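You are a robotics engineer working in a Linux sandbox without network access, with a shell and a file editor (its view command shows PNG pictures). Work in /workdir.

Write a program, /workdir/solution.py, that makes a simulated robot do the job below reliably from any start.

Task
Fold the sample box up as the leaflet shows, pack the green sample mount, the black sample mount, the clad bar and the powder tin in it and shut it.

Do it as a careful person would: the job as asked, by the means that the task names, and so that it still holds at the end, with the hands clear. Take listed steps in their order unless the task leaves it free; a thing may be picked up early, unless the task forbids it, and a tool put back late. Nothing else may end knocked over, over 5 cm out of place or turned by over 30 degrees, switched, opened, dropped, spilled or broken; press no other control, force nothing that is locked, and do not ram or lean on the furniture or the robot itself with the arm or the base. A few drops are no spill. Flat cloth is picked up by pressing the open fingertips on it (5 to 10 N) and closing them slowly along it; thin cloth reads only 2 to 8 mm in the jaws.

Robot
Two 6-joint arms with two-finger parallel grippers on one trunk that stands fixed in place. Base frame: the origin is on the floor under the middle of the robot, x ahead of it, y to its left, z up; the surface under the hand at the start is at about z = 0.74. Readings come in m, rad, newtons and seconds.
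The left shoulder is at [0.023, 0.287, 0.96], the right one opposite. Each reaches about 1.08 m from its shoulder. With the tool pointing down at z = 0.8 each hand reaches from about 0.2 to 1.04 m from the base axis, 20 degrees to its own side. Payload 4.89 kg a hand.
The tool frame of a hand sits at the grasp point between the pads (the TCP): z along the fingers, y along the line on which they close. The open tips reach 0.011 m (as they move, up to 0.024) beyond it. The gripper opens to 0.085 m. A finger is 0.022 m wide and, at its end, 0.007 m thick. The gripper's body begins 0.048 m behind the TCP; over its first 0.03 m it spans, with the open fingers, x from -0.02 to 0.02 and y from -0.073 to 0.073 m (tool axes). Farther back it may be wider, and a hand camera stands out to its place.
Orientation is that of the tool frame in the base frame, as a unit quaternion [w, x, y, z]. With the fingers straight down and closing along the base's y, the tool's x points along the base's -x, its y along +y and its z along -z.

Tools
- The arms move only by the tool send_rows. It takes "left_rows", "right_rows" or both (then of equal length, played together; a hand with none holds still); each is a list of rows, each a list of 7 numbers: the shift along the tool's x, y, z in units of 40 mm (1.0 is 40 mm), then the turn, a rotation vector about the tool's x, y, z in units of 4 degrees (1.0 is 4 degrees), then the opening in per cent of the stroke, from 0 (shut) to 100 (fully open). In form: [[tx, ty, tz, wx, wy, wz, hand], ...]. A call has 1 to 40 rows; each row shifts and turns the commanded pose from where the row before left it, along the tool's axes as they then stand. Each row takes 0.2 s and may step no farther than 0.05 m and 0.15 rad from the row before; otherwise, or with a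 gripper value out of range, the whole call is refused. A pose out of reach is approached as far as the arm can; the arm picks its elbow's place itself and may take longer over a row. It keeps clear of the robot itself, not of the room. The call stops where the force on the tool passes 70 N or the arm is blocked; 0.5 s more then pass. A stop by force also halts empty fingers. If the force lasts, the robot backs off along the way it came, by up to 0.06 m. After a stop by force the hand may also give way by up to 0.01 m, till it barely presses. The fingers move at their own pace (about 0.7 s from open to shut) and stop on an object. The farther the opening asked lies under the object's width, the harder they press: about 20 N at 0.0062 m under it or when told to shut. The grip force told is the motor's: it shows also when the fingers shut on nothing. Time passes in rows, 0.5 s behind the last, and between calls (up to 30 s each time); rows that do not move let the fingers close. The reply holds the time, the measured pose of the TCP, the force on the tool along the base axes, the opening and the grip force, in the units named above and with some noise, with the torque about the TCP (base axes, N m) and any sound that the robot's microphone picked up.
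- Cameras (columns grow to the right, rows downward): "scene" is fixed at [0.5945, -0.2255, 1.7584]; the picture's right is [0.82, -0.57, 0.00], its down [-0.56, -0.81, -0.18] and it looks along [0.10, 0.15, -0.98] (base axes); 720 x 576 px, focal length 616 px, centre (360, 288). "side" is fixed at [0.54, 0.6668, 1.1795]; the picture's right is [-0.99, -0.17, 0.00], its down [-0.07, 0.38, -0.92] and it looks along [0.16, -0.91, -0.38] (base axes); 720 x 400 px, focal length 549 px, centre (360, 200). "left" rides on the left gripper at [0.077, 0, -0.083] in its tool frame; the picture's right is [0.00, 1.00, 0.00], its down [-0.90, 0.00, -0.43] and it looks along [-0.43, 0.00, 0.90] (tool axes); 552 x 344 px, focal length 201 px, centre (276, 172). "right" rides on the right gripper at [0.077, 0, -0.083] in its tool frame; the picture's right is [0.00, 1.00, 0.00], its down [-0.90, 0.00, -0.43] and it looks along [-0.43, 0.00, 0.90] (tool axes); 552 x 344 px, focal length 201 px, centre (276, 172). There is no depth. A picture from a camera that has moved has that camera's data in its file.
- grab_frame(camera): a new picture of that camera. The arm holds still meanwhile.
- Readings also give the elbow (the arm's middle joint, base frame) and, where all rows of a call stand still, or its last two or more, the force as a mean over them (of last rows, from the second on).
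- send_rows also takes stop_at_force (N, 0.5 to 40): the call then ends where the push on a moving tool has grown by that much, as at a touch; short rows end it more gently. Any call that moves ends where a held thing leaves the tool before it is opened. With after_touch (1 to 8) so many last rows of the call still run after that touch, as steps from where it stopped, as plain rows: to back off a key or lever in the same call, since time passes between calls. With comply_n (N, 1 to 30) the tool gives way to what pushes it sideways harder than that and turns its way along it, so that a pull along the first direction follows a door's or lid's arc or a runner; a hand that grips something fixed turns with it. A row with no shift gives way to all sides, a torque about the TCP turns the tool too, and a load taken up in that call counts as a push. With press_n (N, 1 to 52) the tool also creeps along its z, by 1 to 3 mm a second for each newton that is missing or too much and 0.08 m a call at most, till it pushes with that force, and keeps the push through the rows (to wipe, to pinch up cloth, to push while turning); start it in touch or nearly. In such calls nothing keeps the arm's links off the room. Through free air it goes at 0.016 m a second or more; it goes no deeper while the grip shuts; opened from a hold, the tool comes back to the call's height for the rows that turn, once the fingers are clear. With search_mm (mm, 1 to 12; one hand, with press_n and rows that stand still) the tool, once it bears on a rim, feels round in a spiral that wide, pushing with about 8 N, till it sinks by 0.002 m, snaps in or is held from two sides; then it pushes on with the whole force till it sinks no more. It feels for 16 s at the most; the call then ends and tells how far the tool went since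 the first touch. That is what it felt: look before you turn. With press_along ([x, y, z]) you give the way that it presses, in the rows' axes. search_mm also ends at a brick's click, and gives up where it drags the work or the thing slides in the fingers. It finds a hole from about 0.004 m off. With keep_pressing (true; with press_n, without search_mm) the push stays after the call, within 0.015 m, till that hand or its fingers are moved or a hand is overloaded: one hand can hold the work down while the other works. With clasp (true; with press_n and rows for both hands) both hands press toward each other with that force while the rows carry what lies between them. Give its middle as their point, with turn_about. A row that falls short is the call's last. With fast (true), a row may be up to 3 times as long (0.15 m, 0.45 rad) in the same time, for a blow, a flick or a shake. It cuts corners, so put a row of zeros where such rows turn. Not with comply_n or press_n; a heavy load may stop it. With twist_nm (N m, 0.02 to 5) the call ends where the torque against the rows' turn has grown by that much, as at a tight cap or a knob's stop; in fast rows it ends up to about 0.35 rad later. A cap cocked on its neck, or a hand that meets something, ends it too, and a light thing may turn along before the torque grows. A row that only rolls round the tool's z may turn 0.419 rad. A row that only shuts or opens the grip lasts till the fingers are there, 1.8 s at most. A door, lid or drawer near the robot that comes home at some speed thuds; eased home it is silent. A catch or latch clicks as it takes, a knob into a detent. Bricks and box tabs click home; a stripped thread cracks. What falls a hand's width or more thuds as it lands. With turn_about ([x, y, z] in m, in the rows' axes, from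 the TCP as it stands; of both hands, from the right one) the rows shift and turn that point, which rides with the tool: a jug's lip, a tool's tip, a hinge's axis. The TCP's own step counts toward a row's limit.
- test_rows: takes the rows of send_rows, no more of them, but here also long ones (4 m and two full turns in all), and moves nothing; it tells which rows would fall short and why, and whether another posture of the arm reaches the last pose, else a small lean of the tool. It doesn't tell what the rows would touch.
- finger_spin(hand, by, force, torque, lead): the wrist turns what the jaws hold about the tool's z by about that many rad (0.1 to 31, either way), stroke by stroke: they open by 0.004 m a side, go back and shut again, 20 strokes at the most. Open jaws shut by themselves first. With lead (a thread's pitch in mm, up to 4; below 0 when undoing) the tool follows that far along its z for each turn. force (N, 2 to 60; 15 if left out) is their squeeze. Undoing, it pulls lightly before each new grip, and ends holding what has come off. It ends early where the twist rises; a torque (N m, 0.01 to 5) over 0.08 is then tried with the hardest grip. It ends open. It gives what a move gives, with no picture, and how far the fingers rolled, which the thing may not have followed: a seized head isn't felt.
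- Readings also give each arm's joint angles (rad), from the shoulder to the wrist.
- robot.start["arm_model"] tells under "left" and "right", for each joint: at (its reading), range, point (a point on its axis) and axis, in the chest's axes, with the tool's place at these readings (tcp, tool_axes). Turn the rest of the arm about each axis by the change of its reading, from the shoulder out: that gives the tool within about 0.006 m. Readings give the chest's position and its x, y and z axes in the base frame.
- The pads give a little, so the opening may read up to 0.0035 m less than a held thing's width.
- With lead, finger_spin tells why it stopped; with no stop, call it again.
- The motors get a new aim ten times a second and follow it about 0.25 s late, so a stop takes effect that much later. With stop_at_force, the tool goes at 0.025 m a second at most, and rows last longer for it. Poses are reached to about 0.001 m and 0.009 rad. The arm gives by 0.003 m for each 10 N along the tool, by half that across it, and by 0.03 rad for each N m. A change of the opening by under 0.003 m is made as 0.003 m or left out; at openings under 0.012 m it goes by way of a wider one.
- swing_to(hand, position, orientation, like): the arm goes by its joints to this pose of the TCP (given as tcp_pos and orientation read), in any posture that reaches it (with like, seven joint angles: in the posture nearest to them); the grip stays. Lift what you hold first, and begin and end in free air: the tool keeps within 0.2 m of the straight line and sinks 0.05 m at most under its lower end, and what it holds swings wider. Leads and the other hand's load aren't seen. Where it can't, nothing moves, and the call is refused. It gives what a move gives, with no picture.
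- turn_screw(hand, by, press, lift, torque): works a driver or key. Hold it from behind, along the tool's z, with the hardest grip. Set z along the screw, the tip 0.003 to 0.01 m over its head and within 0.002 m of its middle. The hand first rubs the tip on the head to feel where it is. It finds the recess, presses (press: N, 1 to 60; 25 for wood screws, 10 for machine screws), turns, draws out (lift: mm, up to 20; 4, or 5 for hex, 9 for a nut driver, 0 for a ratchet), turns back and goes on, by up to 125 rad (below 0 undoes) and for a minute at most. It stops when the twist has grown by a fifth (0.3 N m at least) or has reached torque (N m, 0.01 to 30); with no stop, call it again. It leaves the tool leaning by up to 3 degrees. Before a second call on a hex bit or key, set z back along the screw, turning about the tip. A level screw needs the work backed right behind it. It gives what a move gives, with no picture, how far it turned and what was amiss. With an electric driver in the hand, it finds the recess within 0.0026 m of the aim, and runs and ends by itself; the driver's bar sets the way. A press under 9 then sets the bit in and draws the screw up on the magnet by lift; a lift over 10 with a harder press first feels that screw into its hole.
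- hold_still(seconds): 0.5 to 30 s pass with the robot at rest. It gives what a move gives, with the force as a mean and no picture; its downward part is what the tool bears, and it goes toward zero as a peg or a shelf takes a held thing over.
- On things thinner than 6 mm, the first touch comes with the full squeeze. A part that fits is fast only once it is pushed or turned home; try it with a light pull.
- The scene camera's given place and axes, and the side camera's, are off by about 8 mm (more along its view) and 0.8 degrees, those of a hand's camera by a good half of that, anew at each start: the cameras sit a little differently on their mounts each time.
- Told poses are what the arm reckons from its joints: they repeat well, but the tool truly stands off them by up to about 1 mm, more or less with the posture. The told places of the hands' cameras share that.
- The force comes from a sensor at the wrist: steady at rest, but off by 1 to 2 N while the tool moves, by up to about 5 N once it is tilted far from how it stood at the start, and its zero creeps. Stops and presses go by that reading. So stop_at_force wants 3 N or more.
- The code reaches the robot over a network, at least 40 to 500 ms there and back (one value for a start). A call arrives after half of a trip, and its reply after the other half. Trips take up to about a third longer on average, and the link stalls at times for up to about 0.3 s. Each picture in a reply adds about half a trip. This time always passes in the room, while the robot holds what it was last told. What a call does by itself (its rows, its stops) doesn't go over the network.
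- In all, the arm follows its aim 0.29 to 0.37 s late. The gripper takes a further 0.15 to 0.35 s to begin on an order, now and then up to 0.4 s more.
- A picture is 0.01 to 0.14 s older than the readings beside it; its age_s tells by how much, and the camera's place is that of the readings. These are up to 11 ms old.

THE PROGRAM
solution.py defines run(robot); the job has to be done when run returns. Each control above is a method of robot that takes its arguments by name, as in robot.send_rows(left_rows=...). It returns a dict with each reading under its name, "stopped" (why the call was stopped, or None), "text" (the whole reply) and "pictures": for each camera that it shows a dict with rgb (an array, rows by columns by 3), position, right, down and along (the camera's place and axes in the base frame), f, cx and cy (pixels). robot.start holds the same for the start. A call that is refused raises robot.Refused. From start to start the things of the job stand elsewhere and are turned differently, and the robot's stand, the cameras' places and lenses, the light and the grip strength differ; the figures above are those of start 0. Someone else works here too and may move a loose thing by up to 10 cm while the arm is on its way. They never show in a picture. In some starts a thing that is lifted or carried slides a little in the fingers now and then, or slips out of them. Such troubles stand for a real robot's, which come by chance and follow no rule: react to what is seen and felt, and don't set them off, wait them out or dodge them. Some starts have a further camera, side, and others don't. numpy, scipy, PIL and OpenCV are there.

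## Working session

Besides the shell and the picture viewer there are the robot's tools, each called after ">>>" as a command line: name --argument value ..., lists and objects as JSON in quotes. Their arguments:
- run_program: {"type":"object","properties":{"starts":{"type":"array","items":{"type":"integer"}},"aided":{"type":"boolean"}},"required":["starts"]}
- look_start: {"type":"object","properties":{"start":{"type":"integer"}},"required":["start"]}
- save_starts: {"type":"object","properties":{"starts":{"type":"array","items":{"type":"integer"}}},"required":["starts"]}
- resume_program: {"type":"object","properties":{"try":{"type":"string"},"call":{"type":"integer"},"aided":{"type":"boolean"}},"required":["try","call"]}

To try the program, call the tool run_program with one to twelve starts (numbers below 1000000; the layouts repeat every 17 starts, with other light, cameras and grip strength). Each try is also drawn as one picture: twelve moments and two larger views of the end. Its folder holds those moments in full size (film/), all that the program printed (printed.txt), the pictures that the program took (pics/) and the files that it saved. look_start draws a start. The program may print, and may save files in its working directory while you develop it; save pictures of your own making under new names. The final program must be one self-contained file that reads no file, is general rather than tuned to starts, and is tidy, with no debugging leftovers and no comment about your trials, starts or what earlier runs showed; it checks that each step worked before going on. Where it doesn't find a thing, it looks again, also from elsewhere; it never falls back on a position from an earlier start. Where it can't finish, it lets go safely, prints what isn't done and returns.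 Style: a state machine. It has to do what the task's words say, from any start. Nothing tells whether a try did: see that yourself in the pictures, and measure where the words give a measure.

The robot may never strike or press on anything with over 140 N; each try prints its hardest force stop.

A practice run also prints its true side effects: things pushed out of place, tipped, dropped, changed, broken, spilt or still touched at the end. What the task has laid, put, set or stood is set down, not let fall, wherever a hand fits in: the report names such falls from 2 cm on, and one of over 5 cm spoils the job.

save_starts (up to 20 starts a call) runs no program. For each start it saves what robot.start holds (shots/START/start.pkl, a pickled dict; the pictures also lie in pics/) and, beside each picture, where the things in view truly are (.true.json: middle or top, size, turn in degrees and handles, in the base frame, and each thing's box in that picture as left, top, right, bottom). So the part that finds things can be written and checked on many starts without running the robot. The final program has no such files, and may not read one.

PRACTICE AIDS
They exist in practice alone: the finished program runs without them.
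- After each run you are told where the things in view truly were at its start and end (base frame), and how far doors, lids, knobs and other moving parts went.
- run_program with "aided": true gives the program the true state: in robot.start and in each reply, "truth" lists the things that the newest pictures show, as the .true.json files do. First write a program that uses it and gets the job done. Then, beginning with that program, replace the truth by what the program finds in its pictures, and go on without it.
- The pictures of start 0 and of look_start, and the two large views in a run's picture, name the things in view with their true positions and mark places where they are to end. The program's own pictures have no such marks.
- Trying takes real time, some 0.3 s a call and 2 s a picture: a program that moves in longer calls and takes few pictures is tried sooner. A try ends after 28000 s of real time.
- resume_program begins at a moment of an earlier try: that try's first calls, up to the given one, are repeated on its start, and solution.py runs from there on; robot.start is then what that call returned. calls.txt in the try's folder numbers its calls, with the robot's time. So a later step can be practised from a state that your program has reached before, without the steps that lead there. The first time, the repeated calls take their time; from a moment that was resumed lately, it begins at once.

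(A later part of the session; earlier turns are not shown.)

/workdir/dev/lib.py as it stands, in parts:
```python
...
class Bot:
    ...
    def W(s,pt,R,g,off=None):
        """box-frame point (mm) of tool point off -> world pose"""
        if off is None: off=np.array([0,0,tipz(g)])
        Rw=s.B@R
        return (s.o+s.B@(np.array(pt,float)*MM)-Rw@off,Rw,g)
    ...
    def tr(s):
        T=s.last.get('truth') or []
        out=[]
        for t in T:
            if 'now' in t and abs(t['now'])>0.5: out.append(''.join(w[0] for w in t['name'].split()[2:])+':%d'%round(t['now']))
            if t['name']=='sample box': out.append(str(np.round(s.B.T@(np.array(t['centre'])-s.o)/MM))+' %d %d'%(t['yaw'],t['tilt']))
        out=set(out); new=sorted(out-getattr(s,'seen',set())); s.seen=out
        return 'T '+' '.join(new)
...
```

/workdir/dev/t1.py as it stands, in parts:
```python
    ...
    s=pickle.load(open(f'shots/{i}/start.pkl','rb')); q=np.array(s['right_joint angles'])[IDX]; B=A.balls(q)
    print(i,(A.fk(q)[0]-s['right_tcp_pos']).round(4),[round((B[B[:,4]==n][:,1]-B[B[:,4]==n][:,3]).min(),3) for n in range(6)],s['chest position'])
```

View /workdir/pics/m.png

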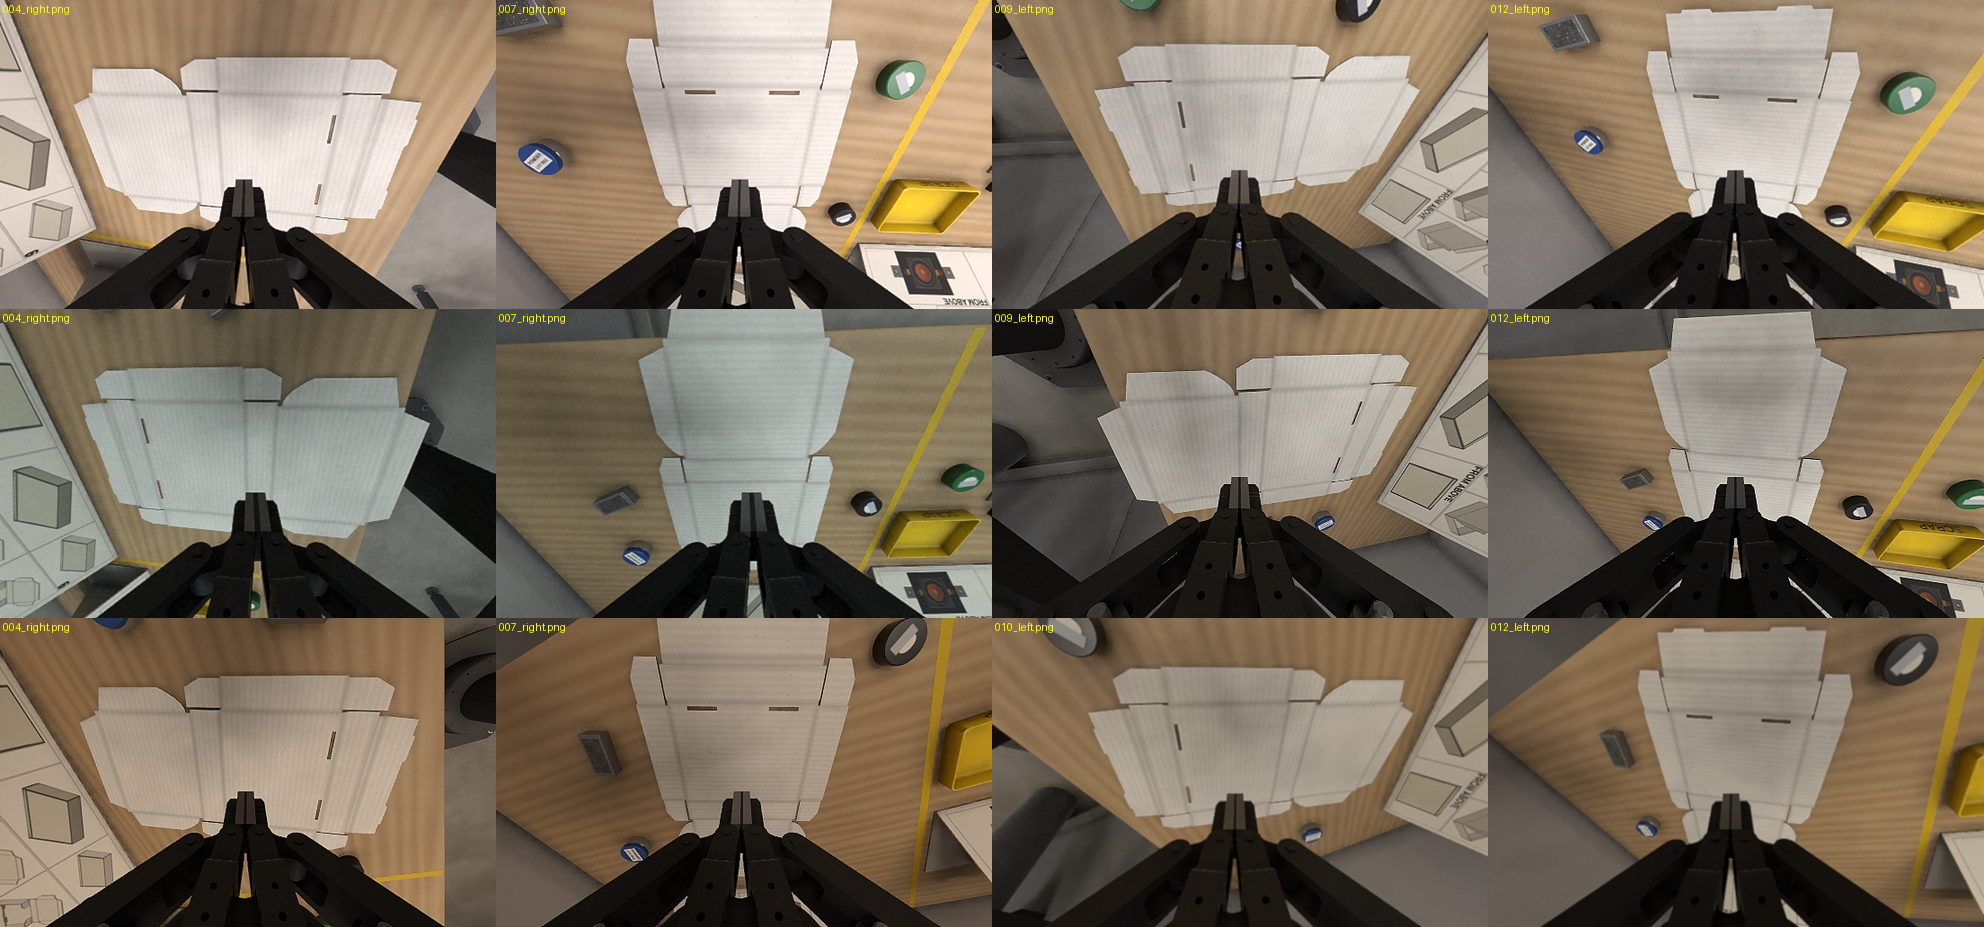

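```bash
mkdir -p /workdir/src; cd /workdir; cat > src/10_head.py <<'E'
"""Folds the sample box, packs the two mounts, the clad bar and the powder tin, and shuts it.

Lengths are in mm and angles in degrees. "Table" coordinates are those of the robot's base, with
z = 0 on the table top. "Box" coordinates have their origin under the middle of the box's floor,
x toward the lid and y to the left of that.
"""
from collections import namedtuple

import cv2
import numpy as np
from scipy.spatial.transform import Rotation

TABLE_TOP = np.array([0.0, 0.0, 740.0])
X, Y, Z = np.eye(3)


# ---------------------------------------------------------------- geometry

def vec(*values):
    return np.array(values, float)


def unit(v):
    return np.asarray(v, float) / np.linalg.norm(v, axis=-1, keepdims=True)


def sin(angle):
    return np.sin(np.radians(angle))


def cos(angle):
    return np.cos(np.radians(angle))


def wrap(angle):
    return (angle + 180.0) % 360.0 - 180.0


def heading(angle):
    return vec(cos(angle), sin(angle), 0)


def bearing(v):
    return float(np.degrees(np.arctan2(v[1], v[0])))


def turn(axis, angle):
    x, y, z = unit(axis)
    k = np.array([[0, -z, y], [z, 0, -x], [-y, x, 0]])
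    return np.eye(3) + sin(angle) * k + (1 - cos(angle)) * k @ k


def from_base(point):
    return np.asarray(point, float) * 1000.0 - TABLE_TOP


def inside(outline, points):
    """Which of the points lie within the polygon."""
    x, y = points[..., 0, None], points[..., 1, None]
    (x0, y0), (x1, y1) = outline[:, :2].T, np.roll(outline[:, :2], -1, 0).T
    crossing = ((y0 > y) != (y1 > y)) & (x < x0 + (y - y0) * (x1 - x0) / (y1 - y0 + 1e-9))
    return crossing.sum(-1) % 2 == 1


class Place(namedtuple("Place", "x y yaw")):
    """Where something stands on the table."""

    @property
    def origin(self):
        return vec(self.x, self.y, 0)

    @property
    def axes(self):
        return turn(Z, self.yaw)

    def to_table(self, points):
        return np.asarray(points, float) @ self.axes.T + self.origin

    def from_table(self, points):
        return (np.asarray(points, float) - self.origin) @ self.axes

E
cat > src/20_box.py <<'E'

# ---------------------------------------------------------------- the box

CARD = 3.0
Panel = namedtuple("Panel", "parent hinge way outline")


def mirrored(half):
    return half + [(x, -y) for x, y in reversed(half)]


def box_panels():
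    """The panels of the flat blank, each with its hinge and the way it runs from there."""
    table = {
        "floor": (None, (0, 0), (1, 0), mirrored([(-76.5, 91.5), (76.5, 91.5)])),
        "front wall": ("floor", (-76.5, 0), (-1, 0), mirrored([(-115.5, 93), (-76.5, 93)])),
        "wall top": ("front wall", (-115.5, 0), (-1, 0), mirrored([(-122.5, 89), (-115.5, 89)])),
        "inner wall": ("wall top", (-122.5, 0), (-1, 0), mirrored(
            [(-159.5, 33), (-162.5, 35), (-162.5, 66), (-159.5, 68), (-159.5, 89), (-122.5, 89)])),
        "back wall": ("floor", (76.5, 0), (1, 0), mirrored([(76.5, 93), (115.5, 93)])),
        "lid": ("back wall", (115.5, 0), (1, 0), mirrored([(115.5, 87), (256, 87)])),
        "flap": ("lid", (256, 0), (1, 0), mirrored([(256, 84), (286.5, 70)])),
    }
    ear = [(73, 94.5), (73, 129), (109, 129), (119, 119), (119, 94.5)]
    wing = [(121, 87), (127, 100), (139, 111), (155, 118), (236, 118), (247, 87)]
    for side, s in (("left", 1), ("right", -1)):
        table[side + " side"] = ("floor", (0, 91.5 * s), (0, s), [
            (-73, 91.5 * s), (-73, 131 * s), (73, 131 * s), (73, 91.5 * s)])
        table[side + " wing"] = ("lid", (195, 87 * s), (0, s), [(x, y * s) for x, y in wing])
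        for end, e in (("front", -1), ("back", 1)):
            table[f"{side} {end} ear"] = (
                side + " side", (73 * e, 110 * s), (e, 0), [(x * e, y * s) for x, y in ear])
    return {name: Panel(parent, vec(*hinge, CARD / 2), vec(*way, 0),
                        np.array([(x, y, CARD / 2) for x, y in outline]))
            for name, (parent, hinge, way, outline) in table.items()}


PANELS = box_panels()
SLOTS = [np.array([(-72, 32 * s), (-72, 69 * s), (-67.5, 69 * s), (-67.5, 32 * s)]) for s in (1, -1)]
FLAT = dict.fromkeys(PANELS, 0.0)


def panel_frames(place, folds):
    """For each panel the rotation and shift that take it from the flat blank to the table."""
    frames = {"floor": (place.axes, place.origin)}
    for name, panel in PANELS.items():
        if panel.parent:
            axes, shift = frames[panel.parent]
            fold = turn(np.cross(panel.way, Z), folds[name])
            frames[name] = (axes @ fold, shift + axes @ (panel.hinge - fold @ panel.hinge))
    return frames


def on_blank(points):
    return np.any([inside(panel.outline, points) for panel in PANELS.values()], 0)


def rim_points(spacing=4.0):
    """Points along the rims of the panels: panel, point, way along, way out, and if it is a cut."""
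    rims = [(name, panel.outline[:, :2], 1) for name, panel in PANELS.items()]
    rims += [("floor", slot, -1) for slot in SLOTS]
    found = []
    for name, outline, sense in rims:
        for a, b in zip(outline, np.roll(outline, -1, 0)):
            length = np.linalg.norm(b - a)
            along = vec(*(b - a) / length, 0)
            out = np.cross(along, Z)
            if inside(outline, (a + b) / 2 + 0.3 * out[:2]) == (sense > 0):
                out = -out
            for s in np.arange(3.0 + (length - 6) % spacing / 2, length - 2.9, spacing):
                found.append((name, vec(*a, CARD / 2) + along * s, along, out, sense < 0))
    names, points, along, out, slot = map(np.array, zip(*found))
    return names, points, along, out, slot | ~on_blank(points + 0.3 * out)


RIM_PANEL, RIM_POINT, RIM_ALONG, RIM_OUT, RIM_CUT = rim_points()
RIM_INDEX = np.array([list(PANELS).index(name) for name in RIM_PANEL])


def folded_rims(place, folds):
    """The rim points on the table, and the axes of the panel that each belongs to."""
    frames = panel_frames(place, folds)
    axes = np.array([frames[name][0] for name in PANELS])[RIM_INDEX]
    shifts = np.array([frames[name][1] for name in PANELS])[RIM_INDEX]
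    return np.einsum("nij,nj->ni", axes, RIM_POINT) + shifts, axes


def hidden_by_box(place, folds, eye, points):
    """Which of the points the card hides from the eye."""
    hidden = np.zeros(len(points), bool)
    for name, (axes, shift) in panel_frames(place, folds).items():
        a, b = (eye - shift) @ axes, (points - shift) @ axes
        face = CARD if a[2] > CARD / 2 else 0.0
        s = (face - a[2]) / (b[:, 2] - a[2] + 1e-9)
        near = (s > 0) & (s < 1)
        hidden[near] |= inside(PANELS[name].outline, a + s[near, None] * (b[near] - a))
    return hidden

E
cat > src/30_vision.py <<'E'

# ---------------------------------------------------------------- pictures

OWN_FINGERS = np.array([(40, 400), (40, 344), (200, 228), (236, 228), (244, 182), (308, 182),
                        (316, 228), (352, 228), (512, 344), (512, 400)], float)


class View:
    """A picture with its camera. `error` is how the camera sits off its told place and axes."""

    def __init__(self, camera, picture, error, blockers=()):
        self.camera = camera
        self.rgb = np.asarray(picture["rgb"], np.float32)
        self.focal = picture["f"]
        self.centre = vec(picture["cx"], picture["cy"]) - 0.5
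        self.told_eye = from_base(picture["position"])
        self.told_axes = Rotation.from_matrix(
            np.stack([picture["right"], picture["down"], picture["along"]], 1)).as_matrix()
        self.blockers = np.reshape(blockers, (-1, 4))
        self.correct(error)
        red, green, blue = cv2.GaussianBlur(self.rgb, (0, 0), 1.0)[::3, ::3].T + 1
        woody = (red > 1.25 * blue) & (red < 2.8 * blue) & (green > 0.65 * red) & (green < 1.05 * red)
        self.wood = np.median(np.stack([red, green, blue], -1)[woody], 0) if woody.any() \
            else vec(170, 130, 90)
        self.white = (self.rgb[..., 2] / self.wood[2]
                      - 0.5 * self.rgb[..., 1] / self.wood[1] - 0.5 * self.rgb[..., 0] / self.wood[0])
        self.white = self.white.astype(np.float32)

    def correct(self, error):
        self.eye = self.told_eye + self.told_axes @ error[:3]
        self.axes = self.told_axes @ Rotation.from_rotvec(np.radians(error[3:6])).as_matrix()

    def pixels(self, points):
        local = (points - self.eye) @ self.axes
        return self.centre + self.focal * local[..., :2] / np.maximum(local[..., 2:], 1.0)

    def shows(self, points, margin=3):
        """Which points lie in the picture and are not behind the robot."""
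        pixels = self.pixels(points)
        seen = ((pixels > margin) & (pixels < vec(*self.rgb.shape[1::-1]) - 1 - margin)).all(-1)
        if self.camera != "scene":
            seen &= ~inside(OWN_FINGERS, pixels)
        rays = unit(points - self.eye)
        for *middle, radius in self.blockers:
            offset = middle - self.eye
            depth = rays @ offset
            seen &= (depth < 0) | (offset @ offset - depth ** 2 > radius ** 2)
        return seen

    @staticmethod
    def sample(image, pixels):
        grid = pixels.astype(np.float32)
        return cv2.remap(image, grid[..., 0], grid[..., 1], cv2.INTER_LINEAR,
                         borderMode=cv2.BORDER_REPLICATE)

    def drops(self, image, pixels, normals, offsets):
        """How steeply the image falls at these offsets along the normals."""
        along = normals[:, ::-1] * (1, -1)
        line = pixels[:, None] + normals[:, None] * offsets[None, :, None]
        return sum(self.sample(image, line - 0.9 * normals[:, None] + s * along[:, None])
                   - self.sample(image, line + 0.9 * normals[:, None] + s * along[:, None])
                   for s in (-1.2, 0, 1.2)) / 3


Edges = namedtuple("Edges", "view index face pixel normal expected")


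def rims_in_view(view, place, folds, panels=None):
    """The rim points at which this view shows white card end: index, face, pixel, normal."""
    points, axes = folded_rims(place, folds)
    index = np.arange(len(points)) if panels is None else np.flatnonzero(np.isin(RIM_PANEL, panels))
    points, axes = points[index], axes[index]
    sight = view.eye - points
    distance = np.linalg.norm(sight, axis=1)
    facing = np.einsum("ni,ni->n", axes[:, :, 2], sight) / distance
    face = np.sign(facing) * CARD / 2
    points = points + axes[:, :, 2] * face[:, None]
    along = np.einsum("nij,nj->ni", axes, RIM_ALONG[index])
    out = np.einsum("nij,nj->ni", axes, RIM_OUT[index])
    pixels = view.pixels(points)
    normals = unit(view.pixels(points + along) - pixels + 1e-9)[:, ::-1] * (1, -1)
    normals *= np.sign(np.einsum("ni,ni->n", normals, view.pixels(points + out) - pixels))[:, None]
    beyond = np.c_[(pixels + 2.5 * normals - view.centre) / view.focal, np.ones(len(pixels))]
    beyond = view.eye + beyond @ view.axes.T * 3000.0
    cut_width = CARD * np.einsum("ni,ni->n", out, sight) / distance ** 2 * view.focal
    slot = (RIM_PANEL[index] == "floor") & RIM_CUT[index]
    clear = (RIM_CUT[index] & (cut_width > 1.6)) | (slot & (distance < 1.5 * view.focal)) \
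        | ~hidden_by_box(place, folds, view.eye, beyond)
    keep = clear & (np.abs(facing) > 0.12) & view.shows(points) \
        & ~hidden_by_box(place, folds, view.eye, points + 2 * unit(sight))
    return index[keep], face[keep], pixels[keep], normals[keep]


def nearest_drops(view, image, pixels, normals, reach, least):
    """Where along each normal the image falls most, and whether it falls enough."""
    offsets = np.arange(-reach - 0.5, reach + 0.6, 0.5)
    drop = view.drops(image, pixels, normals, offsets)
    best = 1 + np.argmax((drop * (1 - 0.4 * (offsets / reach) ** 2))[:, 1:-1], 1)
    a, b, c = (drop[np.arange(len(best)), best + k] for k in (-1, 0, 1))
    shift = offsets[best] + 0.25 * np.clip((c - a) / np.maximum(2 * b - a - c, 1e-6), -2, 2)
    return pixels + normals * shift[:, None], b > least


def find_edges(view, place, folds, reach):
    index, face, pixels, normals = rims_in_view(view, place, folds)
    if not len(index):
        return Edges(view, index, face, pixels, normals, 0)
    found, good = nearest_drops(view, view.white, pixels, normals, reach, 0.1)
    return Edges(view, index[good], face[good], found[good], normals[good], len(index))


def edge_misses(edges, place, folds):
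    """By how many pixels the modelled rims miss the edges found."""
    points, axes = folded_rims(place, folds)
    return np.concatenate([
        np.einsum("ni,ni->n", e.normal, e.pixel - e.view.pixels(
            points[e.index] + axes[e.index, :, 2] * e.face[:, None])) for e in edges])


def settle(misses, values, prior, spread, scale):
    """Robust least squares under a Gaussian prior: the values, and how well each is known."""
    for _ in range(4):
        base = misses(values)
        slopes = np.stack([(misses(values + 0.02 * e) - base) / 0.02 for e in np.eye(len(values))], 1)
        weights = 1 / (1 + (base / scale) ** 2) ** 2 / scale ** 2
        normal = (slopes.T * weights) @ slopes + np.diag(1 / spread ** 2)
        values = values - np.linalg.solve(
            normal, (slopes.T * weights) @ base + (values - prior) / spread ** 2)
    return values, np.sqrt(np.diag(np.linalg.inv(normal)))


Fit = namedtuple("Fit", "place folds match doubt")


def fit_box(views, place, folds, loose=(), reaches=(8, 4, 2.5)):
    """Fits the box's place and its loose folds to the views. `match` is the share of rim found."""
    def unpack(values):
        return Place(*values[:3]), {**folds, **dict(zip(loose, values[3:]))}

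    values = prior = vec(*place, *[folds[name] for name in loose])
    spread = vec(30, 30, 10, *[4.0] * len(loose))
    for reach in reaches:
        edges = [find_edges(view, *unpack(values), reach) for view in views]
        values, doubt = settle(lambda v: edge_misses(edges, *unpack(v)), values, prior, spread,
                               reach / 3)
    hits = np.abs(edge_misses(edges, *unpack(values))) < 1.0
    return Fit(*unpack(values), hits.sum() / max(60, sum(e.expected for e in edges)), doubt[:3].max())


def calibrate(views, place, reaches=(16, 10, 6, 3, 2.5)):
    """Finds from views of the flat blank how each camera sits off its mount, and the blank's place."""
    cameras = sorted({view.camera for view in views})

    def apply(values):
        for view in views:
            k = 3 + 6 * cameras.index(view.camera)
            view.correct(values[k:k + 6])
        return Place(*values[:3]), FLAT

    values = prior = vec(*place, *np.zeros(6 * len(cameras)))
    spread = np.concatenate([(30, 30, 10)] + [
        (8, 8, 16, 0.8, 0.8, 0.8) if camera == "scene" else (4, 4, 6, 0.5, 0.5, 0.5)
        for camera in cameras])
    for reach in reaches:
        edges = [find_edges(view, *apply(values), reach) for view in views]
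        values, _ = settle(lambda v: edge_misses(edges, *apply(v)), values, prior, spread, reach / 3)
    place, _ = apply(values)
    match = min((np.abs(edge_misses([e], place, FLAT)) < 1.0).sum() / max(60, e.expected) for e in edges)
    return place, dict(zip(cameras, values[3:].reshape(-1, 6))), match

E
cat > dev/v.py <<'E'
import sys,glob,json,os,pickle,time
import numpy as np,cv2
np.set_printoptions(precision=2,suppress=True,linewidth=170)
for f in sorted(glob.glob('/workdir/src/*.py')): exec(compile(open(f).read(),f,'exec'))
def pic(path):
    c=json.load(open(path.replace('.png','.json'))); c['rgb']=cv2.imread(path)[:,:,::-1].copy(); return c
def view(path,err=None,blockers=()):
    v=View(path.split('_')[-1][:-4],pic(path),np.zeros(6) if err is None else err,blockers); v.path=path; return v
def truth(i):
    T={}
    for f in glob.glob(f'/workdir/shots/{i}/pics/*.true.json'):
        for t in json.load(open(f))['things']: T[t['name']]=t
    return T
def trueplace(i):
    t=truth(i)['sample box']; return Place(t['centre'][0]*1000,t['centre'][1]*1000,wrap(t['yaw']+90))
def draw(v,place,folds,k=2,reach=2.5):
    im=cv2.resize(v.rgb.astype(np.uint8)[:,:,::-1],None,fx=k,fy=k,interpolation=cv2.INTER_CUBIC)
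    idx,face,px,n=rims_in_view(v,place,folds)
    if len(idx):
        f,g=nearest_drops(v,v.white,px,n,reach,0.1)
        for p,q,ok in zip(px,f,g):
            cv2.circle(im,tuple(np.round(((p+0.5)*k-0.5)*8).astype(int)),8,(0,160,0) if ok and np.linalg.norm(p-q)<1 else (0,0,255),-1,cv2.LINE_AA,3)
    return im
def tile(ims,cols,out):
    h=max(i.shape[0] for i in ims); w=max(i.shape[1] for i in ims); W=np.zeros((h*((len(ims)+cols-1)//cols),w*cols,3),np.uint8)
    for j,i in enumerate(ims): W[(j//cols)*h:(j//cols)*h+i.shape[0],(j%cols)*w:(j%cols)*w+i.shape[1]]=i
    cv2.imwrite(out,W)
E
cat > dev/t2.py <<'E'
exec(open('/workdir/dev/v.py').read())
R=[]
for s in (13,4,2,9):
    fs=sorted(glob.glob(f'runs/036_start{s}/pics/*.png')); V=[view(f) for f in fs[5:10]]
    t=time.time(); p,err,m=calibrate(V,trueplace(s)); print(s,np.array(p),trueplace(s),m,time.time()-t,err)
    E=[find_edges(v,p,FLAT,2.5) for v in V]
    print([ (e.expected,len(e.index),round(float(np.median(edge_misses([e],p,FLAT))),2),round(float(np.median(abs(edge_misses([e],p,FLAT)))),2)) for e in E])
    k=4; xs=np.arange(-180,300,1/k); ys=np.arange(145,-1,-1/k)
    for v in (V[0],V[2]):
      for sg in (1,-1):
        P=np.stack(np.broadcast_arrays(xs[None],sg*ys[:,None],3.0),-1); P=p.to_table(P)
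        if (v is V[0])==((sg<0)!=(s==4)): w=View.sample(v.white,v.pixels(P)); R.append(w/np.percentile(w,70))
im=np.clip(np.median(R,0)*200+20,0,255).astype(np.uint8); im=cv2.cvtColor(im,cv2.COLOR_GRAY2BGR)
for n,P in PANELS.items():
    o=P.outline; cv2.polylines(im,[np.round(np.c_[(o[:,0]+180)*k,(145-o[:,1])*k]*8).astype(np.int32)],True,(0,0,255),1,cv2.LINE_AA,3)
for x in range(-180,300,10): cv2.line(im,((x+180)*k,0),((x+180)*k,12 if x%50 else 30),(0,255,0),1)
cv2.imwrite('pics/m.png',im); np.save('pics/avg.npy',np.median(R,0))
E
python3 dev/t2.py
```

```text
13 [ 712.17 -140.26    3.02] Place(x=713.0, y=-140.0, yaw=3.0) 0.6944444444444444 1.076448917388916 {'left': array([ 2.45,  3.55, -2.45, -0.28, -0.63, -0.61]), 'right': array([-0.64, -2.54,  1.91, -0.14,  0.82, -0.17]), 'scene': array([ -8.28, -18.82,   3.61,  -1.17,   0.5 ,  -0.1 ])}
[(276, 270, 0.07, 0.28), (180, 168, -0.29, 0.31), (307, 302, 0.16, 0.28), (249, 238, -0.18, 0.25), (326, 325, -0.07, 0.15)]
4 [ 661.62 -212.18  178.38] Place(x=664.0, y=-212.0, yaw=178.0) 0.7428571428571429 0.8463656902313232 {'left': array([ 1.77,  5.82, -5.08, -0.22, -0.19,  0.12]), 'right': array([-4.07, -3.19,  3.55,  0.66, -0.32,  0.14]), 'scene': array([15.12,  9.16, 10.42,  0.26, -0.62,  0.78])}
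[(244, 242, 0.17, 0.35), (163, 160, -0.41, 0.5), (288, 285, 0.11, 0.32), (216, 213, -0.25, 0.31), (358, 356, -0.21, 0.4)]
2 [ 757.02 -213.54  -22.37] Place(x=758.0, y=-214.0, yaw=-22.0) 0.8426395939086294 0.9271726608276367 {'left': array([ 4.17,  0.05,  0.03, -0.27,  0.29, -0.05]), 'right': array([-0.87,  2.25, -4.04,  0.41,  0.66,  0.29]), 'scene': array([ 15.38, -14.65,  -8.3 ,  -1.29,  -1.04,   0.36])}
[(275, 269, 0.14, 0.38), (197, 187, -0.42, 0.46), (295, 290, 0.11, 0.27), (244, 233, -0.13, 0.23), (326, 324, -0.1, 0.23)]
9 [ 662.79 -183.79  -28.95] Place(x=664.0, y=-183.0, yaw=-30.0) 0.7741935483870968 1.1878595352172852 {'left': array([ 2.01,  4.62, -3.24,  0.13, -0.24, -0.96]), 'right': array([-3.31,  2.94,  1.24,  0.64,  0.56, -0.61]), 'scene': array([ -5.19, -26.44,  -0.22,  -0.25,  -0.32,  -1.49])}
[(279, 273, 0.06, 0.45), (192, 182, -0.21, 0.28), (303, 302, 0.07, 0.39), (240, 229, -0.07, 0.26), (326, 325, -0.07, 0.19)]
```

View /workdir/pics/m.png

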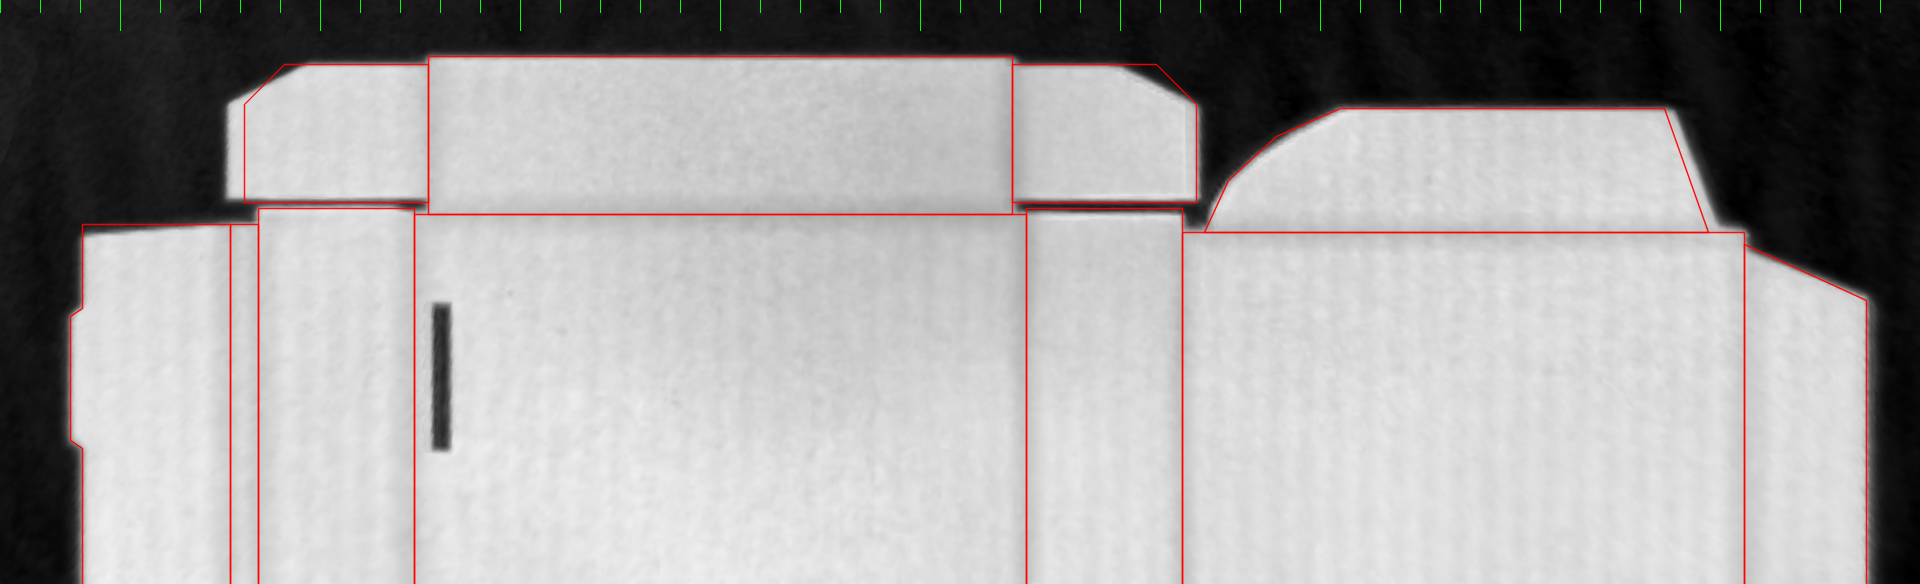

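```bash
cd /workdir; cat > dev/t2.py <<'E'
exec(open('/workdir/dev/v.py').read())
for i in range(17):
    T=truth(i); p=trueplace(i); print(i,T['sample box']['size'],[T[n]['size'] for n in ('green sample mount','black sample mount','clad bar','powder tin') if n in T][-2:],[(n[11:],np.round(p.from_table(np.array(t['centre'])*1000)[:2]).tolist()) for n,t in T.items() if n.endswith(('right back ear','right front ear','inner wall'))])
R=[]
for s in (13,4,2,9):
    fs=sorted(glob.glob(f'runs/036_start{s}/pics/*.png')); V=[view(f) for f in fs[5:10]]
    p,err,m=calibrate(V,trueplace(s))
    k=4; xs=np.arange(-180,300,1/k); ys=np.arange(138,80,-1/k)
    for v in (V[0],V[2]):
      for sg in (1,-1):
        P=np.stack(np.broadcast_arrays(xs[None],sg*ys[:,None],3.0),-1); P=p.to_table(P)
        if (v is V[0])==((sg<0)!=(s==4)):
            im=View.sample(v.rgb,v.pixels(P)).astype(np.uint8)[:,:,::-1].copy()
            for n,P in PANELS.items():
                o=P.outline; cv2.polylines(im,[np.round(np.c_[(o[:,0]+180)*k,(138-o[:,1])*k]*8).astype(np.int32)],True,(0,0,255),1,cv2.LINE_AA,3)
            R.append(im)
cv2.imwrite('pics/m.png',np.vstack(R[::2]+R[1:2]))
E
python3 dev/t2.py
```

```text
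0 [0.183, 0.153, 0.003] [[0.06, 0.028, 0.018], [0.047, 0.047, 0.024]] [('right front ear', [-98.0, -110.0]), ('inner wall', [-142.0, 1.0]), ('right back ear', [94.0, -112.0])]
1 [0.183, 0.153, 0.003] [[0.06, 0.028, 0.018], [0.047, 0.047, 0.024]] [('right front ear', [-97.0, -112.0]), ('right back ear', [95.0, -111.0])]
2 [0.183, 0.153, 0.003] [[0.06, 0.028, 0.018], [0.047, 0.047, 0.024]] [('right front ear', [-99.0, -110.0]), ('inner wall', [-142.0, 1.0])]
3 [0.183, 0.153, 0.003] [[0.06, 0.028, 0.018], [0.047, 0.047, 0.024]] [('right front ear', [-98.0, -111.0]), ('inner wall', [-141.0, 0.0])]
4 [0.183, 0.153, 0.003] [[0.06, 0.028, 0.018], [0.047, 0.047, 0.024]] [('right back ear', [96.0, -111.0]), ('right front ear', [-97.0, -111.0])]
5 [0.183, 0.153, 0.003] [[0.06, 0.028, 0.018], [0.047, 0.047, 0.024]] [('right front ear', [-98.0, -110.0]), ('inner wall', [-142.0, 1.0]), ('right back ear', [95.0, -111.0])]
6 [0.183, 0.153, 0.003] [[0.06, 0.028, 0.018], [0.047, 0.047, 0.024]] [('right front ear', [-96.0, -112.0])]
7 [0.183, 0.153, 0.003] [[0.06, 0.028, 0.018], [0.047, 0.047, 0.024]] [('inner wall', [-142.0, 1.0]), ('right back ear', [95.0, -111.0])]
8 [0.183, 0.153, 0.003] [[0.06, 0.028, 0.018], [0.047, 0.047, 0.024]] [('right front ear', [-96.0, -111.0]), ('inner wall', [-142.0, -0.0])]
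9 [0.183, 0.153, 0.003] [[0.06, 0.028, 0.018], [0.047, 0.047, 0.024]] [('right back ear', [96.0, -111.0]), ('inner wall', [-142.0, -1.0])]
10 [0.183, 0.153, 0.003] [[0.06, 0.028, 0.018], [0.047, 0.047, 0.024]] [('inner wall', [-142.0, -1.0])]
11 [0.183, 0.153, 0.003] [[0.06, 0.028, 0.018], [0.047, 0.047, 0.024]] [('right front ear', [-98.0, -110.0]), ('right back ear', [94.0, -112.0])]
12 [0.183, 0.153, 0.003] [[0.06, 0.028, 0.018], [0.047, 0.047, 0.024]] [('right front ear', [-97.0, -111.0]), ('right back ear', [97.0, -110.0])]
13 [0.183, 0.153, 0.003] [[0.06, 0.028, 0.018], [0.047, 0.047, 0.024]] [('right front ear', [-98.0, -111.0]), ('inner wall', [-142.0, 0.0])]
14 [0.183, 0.153, 0.003] [[0.06, 0.028, 0.018], [0.047, 0.047, 0.024]] [('right back ear', [95.0, -111.0]), ('inner wall', [-142.0, 1.0])]
15 [0.183, 0.153, 0.003] [[0.06, 0.028, 0.018], [0.047, 0.047, 0.024]] [('inner wall', [-141.0, 1.0]), ('right front ear', [-98.0, -110.0])]
16 [0.183, 0.153, 0.003] [[0.06, 0.028, 0.018], [0.047, 0.047, 0.024]] [('inner wall', [-142.0, 1.0])]
```

View /workdir/pics/m.png

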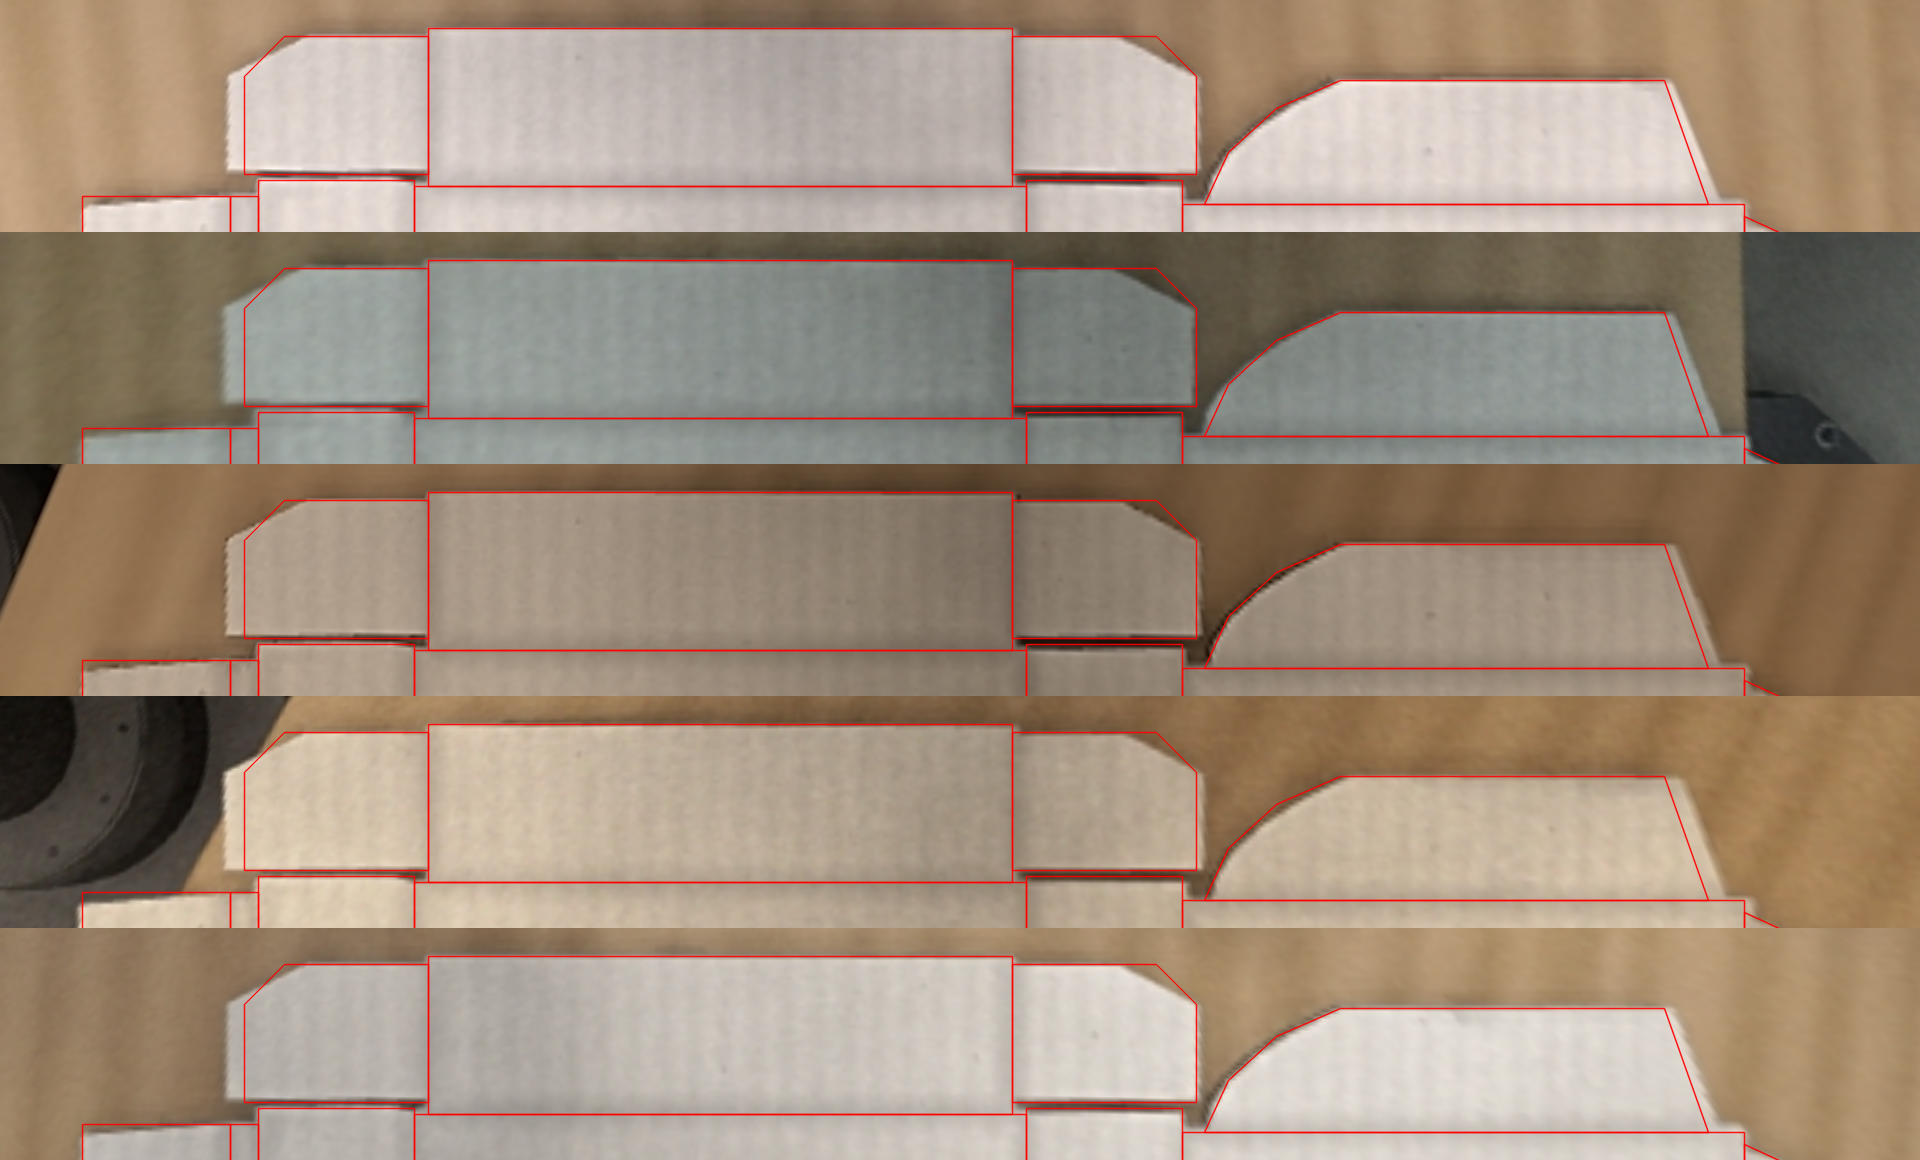

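```bash
cd /workdir; python3 - <<'E'
s=open('src/20_box.py').read()
s=s.replace("(-159.5, 68), (-159.5, 89), (-122.5, 89)]","(-159.5, 68), (-159.5, 86.5), (-122.5, 89)]")
s=s.replace("mirrored([(76.5, 93), (115.5, 93)])","mirrored([(76.5, 92), (115.5, 92)])")
s=s.replace("mirrored([(115.5, 87), (256, 87)])","mirrored([(115.5, 87), (256, 87)])")
s=s.replace("""    ear = [(73, 94.5), (73, 129), (109, 129), (119, 119), (119, 94.5)]
    wing = [(121, 87), (127, 100), (139, 111), (155, 118), (236, 118), (247, 87)]
""","""    wing = [(121, 87), (127.5, 100), (139.5, 110.5), (155, 118), (238, 118), (250, 87)]
""")
s=s.replace("""        for end, e in (("front", -1), ("back", 1)):
""","""        for end, e, length in (("front", -1, 50), ("back", 1, 46)):
            ear = [(73, 95), (73, 129), (73 + 0.6 * length, 129), (73 + length, 119), (73 + length, 95)]
""")
open('src/20_box.py','w').write(s)
E
cat > dev/t2.py <<'E'
exec(open('/workdir/dev/v.py').read())
import collections
D=collections.defaultdict(list); rad=collections.defaultdict(list)
for s in (13,4,2,9):
    fs=sorted(glob.glob(f'runs/036_start{s}/pics/*.png')); V=[view(f) for f in fs[5:10]]
    t=time.time(); p,err,m=calibrate(V,trueplace(s))
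    T=truth(s); print(s,np.array(p),np.array(trueplace(s)),round(m,2),[(p.from_table(np.array(t['pivot'])*1000)[:2]).round(1) for n,t in T.items() if n.endswith(('left side','right side','front ear'))])
    E=[find_edges(v,p,FLAT,2.5) for v in V]
    print('   ',[ (e.expected,len(e.index),round(float(np.median(edge_misses([e],p,FLAT))),2),round(float(np.median(abs(edge_misses([e],p,FLAT)))),2)) for e in E])
    for e in E[:4]:
        r=edge_misses([e],p,FLAT); pts,ax=folded_rims(p,FLAT); out=np.einsum('nij,nj->ni',ax,RIM_OUT)[e.index]; P=pts[e.index]
        g=np.einsum('ni,ni->n',e.normal,e.view.pixels(P+out)-e.view.pixels(P))
        for i,x,gg in zip(e.index,r,g): D[(RIM_PANEL[i].replace('left ','').replace('right ',''),round(RIM_OUT[i][0],2),round(RIM_OUT[i][1]*np.sign(RIM_POINT[i][1]),2))].append(x/gg)
        d=e.pixel-e.view.centre; rr=np.linalg.norm(d,axis=1); c=np.einsum('ni,ni->n',d,e.normal)/rr
        for a,b,x in zip(rr,c,r):
            if abs(b)>0.7: rad[(s,e.view.camera,int(a//40))].append(x/b)
for k in sorted(D): print(k,len(D[k]),round(np.median(D[k]),2),round(np.std(D[k]),2))
for s in (13,4,2,9):
  for c in('left','right'): print(s,c,[round(float(np.median(rad[(s,c,k)])),2) if rad[(s,c,k)] else None for k in range(6)])
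E
python3 dev/t2.py | sed 's/np.float64//g; s/np.str_//g; s/array//g'
```

```text
13 [ 712.15 -140.21    2.95] [ 713. -140.    3.] 0.76 [([ -73. , -111.2]), ([-72.5, 112.1]), ([ 1.6, 91.3]), ([  0.1, -91.9])]
    [(297, 297, 0.08, 0.21), (184, 183, -0.22, 0.25), (330, 330, 0.14, 0.25), (252, 251, -0.2, 0.29), (328, 328, -0.05, 0.13)]
4 [ 661.74 -211.94  178.53] [ 664. -212.  178.] 0.75 [([ -2.9, -92. ]), ([ -76.4, -111.9]), ([-2.6, 91. ])]
    [(266, 266, 0.09, 0.29), (163, 162, -0.5, 0.54), (307, 307, 0.1, 0.28), (214, 213, -0.28, 0.32), (362, 362, -0.04, 0.37)]
2 [ 756.97 -213.48  -22.5 ] [ 758. -214.  -22.] 0.95 [([-72.5, 112.3]), ([ -72.7, -111.9]), ([ 1. , 91.8]), ([  1. , -91.1])]
    [(295, 295, 0.14, 0.21), (200, 200, -0.31, 0.34), (317, 316, 0.17, 0.24), (246, 245, -0.16, 0.29), (328, 328, -0.07, 0.19)]
9 [ 662.72 -183.78  -28.83] [ 664. -183.  -30.] 0.83 [([-71.3, 113.5]), ([ 2.1, 92.2]), ([ -1., -91.])]
    [(300, 300, 0.05, 0.28), (196, 195, -0.16, 0.27), (326, 326, 0.09, 0.24), (243, 241, -0.0, 0.21), (328, 328, -0.03, 0.16)]
('back ear', (0.0), (-1.0)) 92 0.08 0.25
('back ear', (0.0), (1.0)) 153 -0.35 0.42
('back ear', (0.48), (0.88)) 108 -0.46 0.68
('back ear', (1.0), (-0.0)) 122 0.57 1.04
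('back wall', (-0.0), (1.0)) 72 0.05 0.17
('back wall', (1.0), (-0.0)) 27 0.41 0.56
('flap', (0.42), (0.91)) 137 -0.5 0.93
('flap', (1.0), (-0.0)) 304 0.72 0.67
('floor', (-1.0), (0.0)) 165 0.06 0.33
('floor', (1.0), (0.0)) 159 0.02 0.25
('front ear', (-1.0), (0.0)) 136 0.51 0.59
('front ear', (-0.45), (0.89)) 118 0.09 0.5
('front ear', (0.0), (-1.0)) 51 -0.07 0.49
('front ear', (-0.0), (1.0)) 161 -0.11 0.45
('front wall', (-1.0), (0.0)) 28 0.84 0.51
('inner wall', (-1.0), (-0.0)) 407 0.21 0.36
('inner wall', (-0.07), (1.0)) 218 -0.06 0.6
('lid', (-0.0), (1.0)) 56 0.58 1.36
('lid', (1.0), (-0.0)) 26 1.06 0.67
('side', (-1.0), (-0.0)) 15 0.76 0.68
('side', (0.0), (1.0)) 849 -0.32 0.37
('side', (1.0), (-0.0)) 8 0.5 1.01
('wall top', (-1.0), (-0.0)) 1 0.41 0.0
('wall top', (-0.0), (1.0)) 27 -0.03 0.68
('wing', (-0.89), (0.45)) 71 0.59 0.9
('wing', (-0.66), (0.75)) 54 -0.11 0.68
('wing', (-0.44), (0.9)) 54 -0.28 0.56
('wing', (-0.0), (1.0)) 369 -0.16 0.68
('wing', (0.93), (0.36)) 139 0.25 0.69
13 left [None, 0.11, -0.28, 0.06, 0.13, 0.38]
13 right [None, -0.19, -0.19, -0.06, 0.23, None]
4 left [None, -0.25, -0.27, 0.33, 0.14, 0.27]
4 right [None, 0.03, -0.55, 0.17, 0.31, 0.71]
2 left [None, 0.12, -0.25, 0.07, 0.17, 0.34]
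2 right [None, -0.3, -0.25, 0.18, 0.4, None]
9 left [None, 0.08, -0.08, 0.09, -0.02, 0.98]
9 right [None, 0.32, -0.19, -0.01, 0.58, 0.67]
```

```bash
cd /workdir; cat > dev/t3.py <<'E'
exec(open('/workdir/dev/v.py').read())
from scipy.optimize import least_squares
for s in (13,4,2,9):
    fs=sorted(glob.glob(f'runs/036_start{s}/pics/*.png')); V=[view(f) for f in fs[5:10]]
    p,err,m=calibrate(V,trueplace(s)); E=[find_edges(v,p,FLAT,2.5) for v in V]; cams=['left','right','scene']
    def res(x,use):
        pl=Place(*x[:3]); ex=x[21:]*use; out=[]
        for e in E:
            k=cams.index(e.view.camera); v=e.view; v.correct(x[3+6*k:9+6*k])
            P=RIM_POINT[e.index]*[1+ex[0]/100,1,1]+[0,0,1.5]; u=v.pixels(pl.to_table(P))-v.centre
            u=u*(1+ex[1+k]/100*((u/v.focal)**2).sum(1,keepdims=True)+ex[7+k]/100)+v.centre
            out.append(np.einsum('ni,ni->n',e.normal,e.pixel-u)-ex[4+k])
        return np.r_[np.concatenate(out),x[3:21]/np.tile([8,8,8,.8,.8,.8],3)*0.5,x[21:]*0.05]
    x0=np.r_[p,*[err[c] for c in cams],np.zeros(10)]
    for name,use in (('none',np.zeros(10)),('sx',np.eye(10)[0]),('k1',[0,1,1,1,0,0,0,0,0,0]),('k1+bias',[0,1,1,1,1,1,1,0,0,0]),('all',np.ones(10))):
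        r=least_squares(res,x0,args=(np.array(use),),loss='soft_l1',f_scale=0.3); print(s,name,round(r.cost,1),r.x[:3],r.x[21:])
E
python3 dev/t3.py
```

```text
13 none 58.9 [ 712.04 -140.22    2.73] [0. 0. 0. 0. 0. 0. 0. 0. 0. 0.]
13 sx 41.4 [ 712.33 -139.93    1.94] [0.61 0.   0.   0.   0.   0.   0.   0.   0.   0.  ]
13 k1 45.4 [ 711.95 -140.15    2.53] [-0.    0.92  1.21  6.93  0.    0.    0.    0.    0.    0.  ]
13 k1+bias 44.5 [ 711.98 -140.15    2.5 ] [-0.    0.94  1.17  7.67 -0.04 -0.13 -0.09  0.    0.    0.  ]
13 all 32.3 [ 712.15 -139.8     1.76] [ 0.44  0.61  0.57 10.55  0.03 -0.05  0.04  1.5   0.59 -0.08]
4 none 100.2 [ 661.95 -211.58  178.76] [0. 0. 0. 0. 0. 0. 0. 0. 0. 0.]
4 sx 46.8 [ 664.05 -213.17  177.8 ] [1.09 0.   0.   0.   0.   0.   0.   0.   0.   0.  ]
4 k1 68.3 [ 661.98 -212.16  178.46] [ 0.    0.88  1.65 14.91  0.    0.    0.    0.    0.    0.  ]
4 k1+bias 63.1 [ 662.05 -212.19  178.44] [ 0.    0.95  1.6  14.23 -0.44 -0.14 -0.14  0.    0.    0.  ]
4 all 37.0 [ 664.05 -212.95  177.9 ] [ 1.01  0.28  0.37  5.83 -0.06  0.06 -0.03 -0.39 -3.34  0.17]
2 none 59.8 [ 756.97 -213.45  -22.55] [0. 0. 0. 0. 0. 0. 0. 0. 0. 0.]
2 sx 38.7 [ 757.43 -213.28  -23.21] [0.62 0.   0.   0.   0.   0.   0.   0.   0.   0.  ]
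2 k1 46.7 [ 756.97 -213.36  -22.62] [-0.    1.01  1.15  5.06  0.    0.    0.    0.    0.    0.  ]
2 k1+bias 45.5 [ 756.98 -213.37  -22.63] [ 0.    0.99  1.13  5.66  0.04 -0.11 -0.17  0.    0.    0.  ]
2 all 31.1 [ 757.29 -213.15  -23.31] [ 0.54  0.45  0.42  7.78  0.15  0.    0.07  1.08  0.74 -1.19]
9 none 65.4 [ 662.54 -184.21  -27.76] [0. 0. 0. 0. 0. 0. 0. 0. 0. 0.]
9 sx 41.2 [ 663.18 -183.97  -28.72] [0.7 0.  0.  0.  0.  0.  0.  0.  0.  0. ]
9 k1 52.0 [ 662.56 -184.14  -27.9 ] [-0.    0.91  1.17  8.62  0.    0.    0.    0.    0.    0.  ]
9 k1+bias 51.2 [ 662.58 -184.14  -27.93] [-0.    0.9   1.17  9.14  0.07 -0.1   0.04  0.    0.    0.  ]
9 all 33.4 [ 663.14 -183.77  -28.98] [ 0.65  0.35  0.33 -2.9   0.2   0.01  0.15  1.16  0.58  0.34]
```

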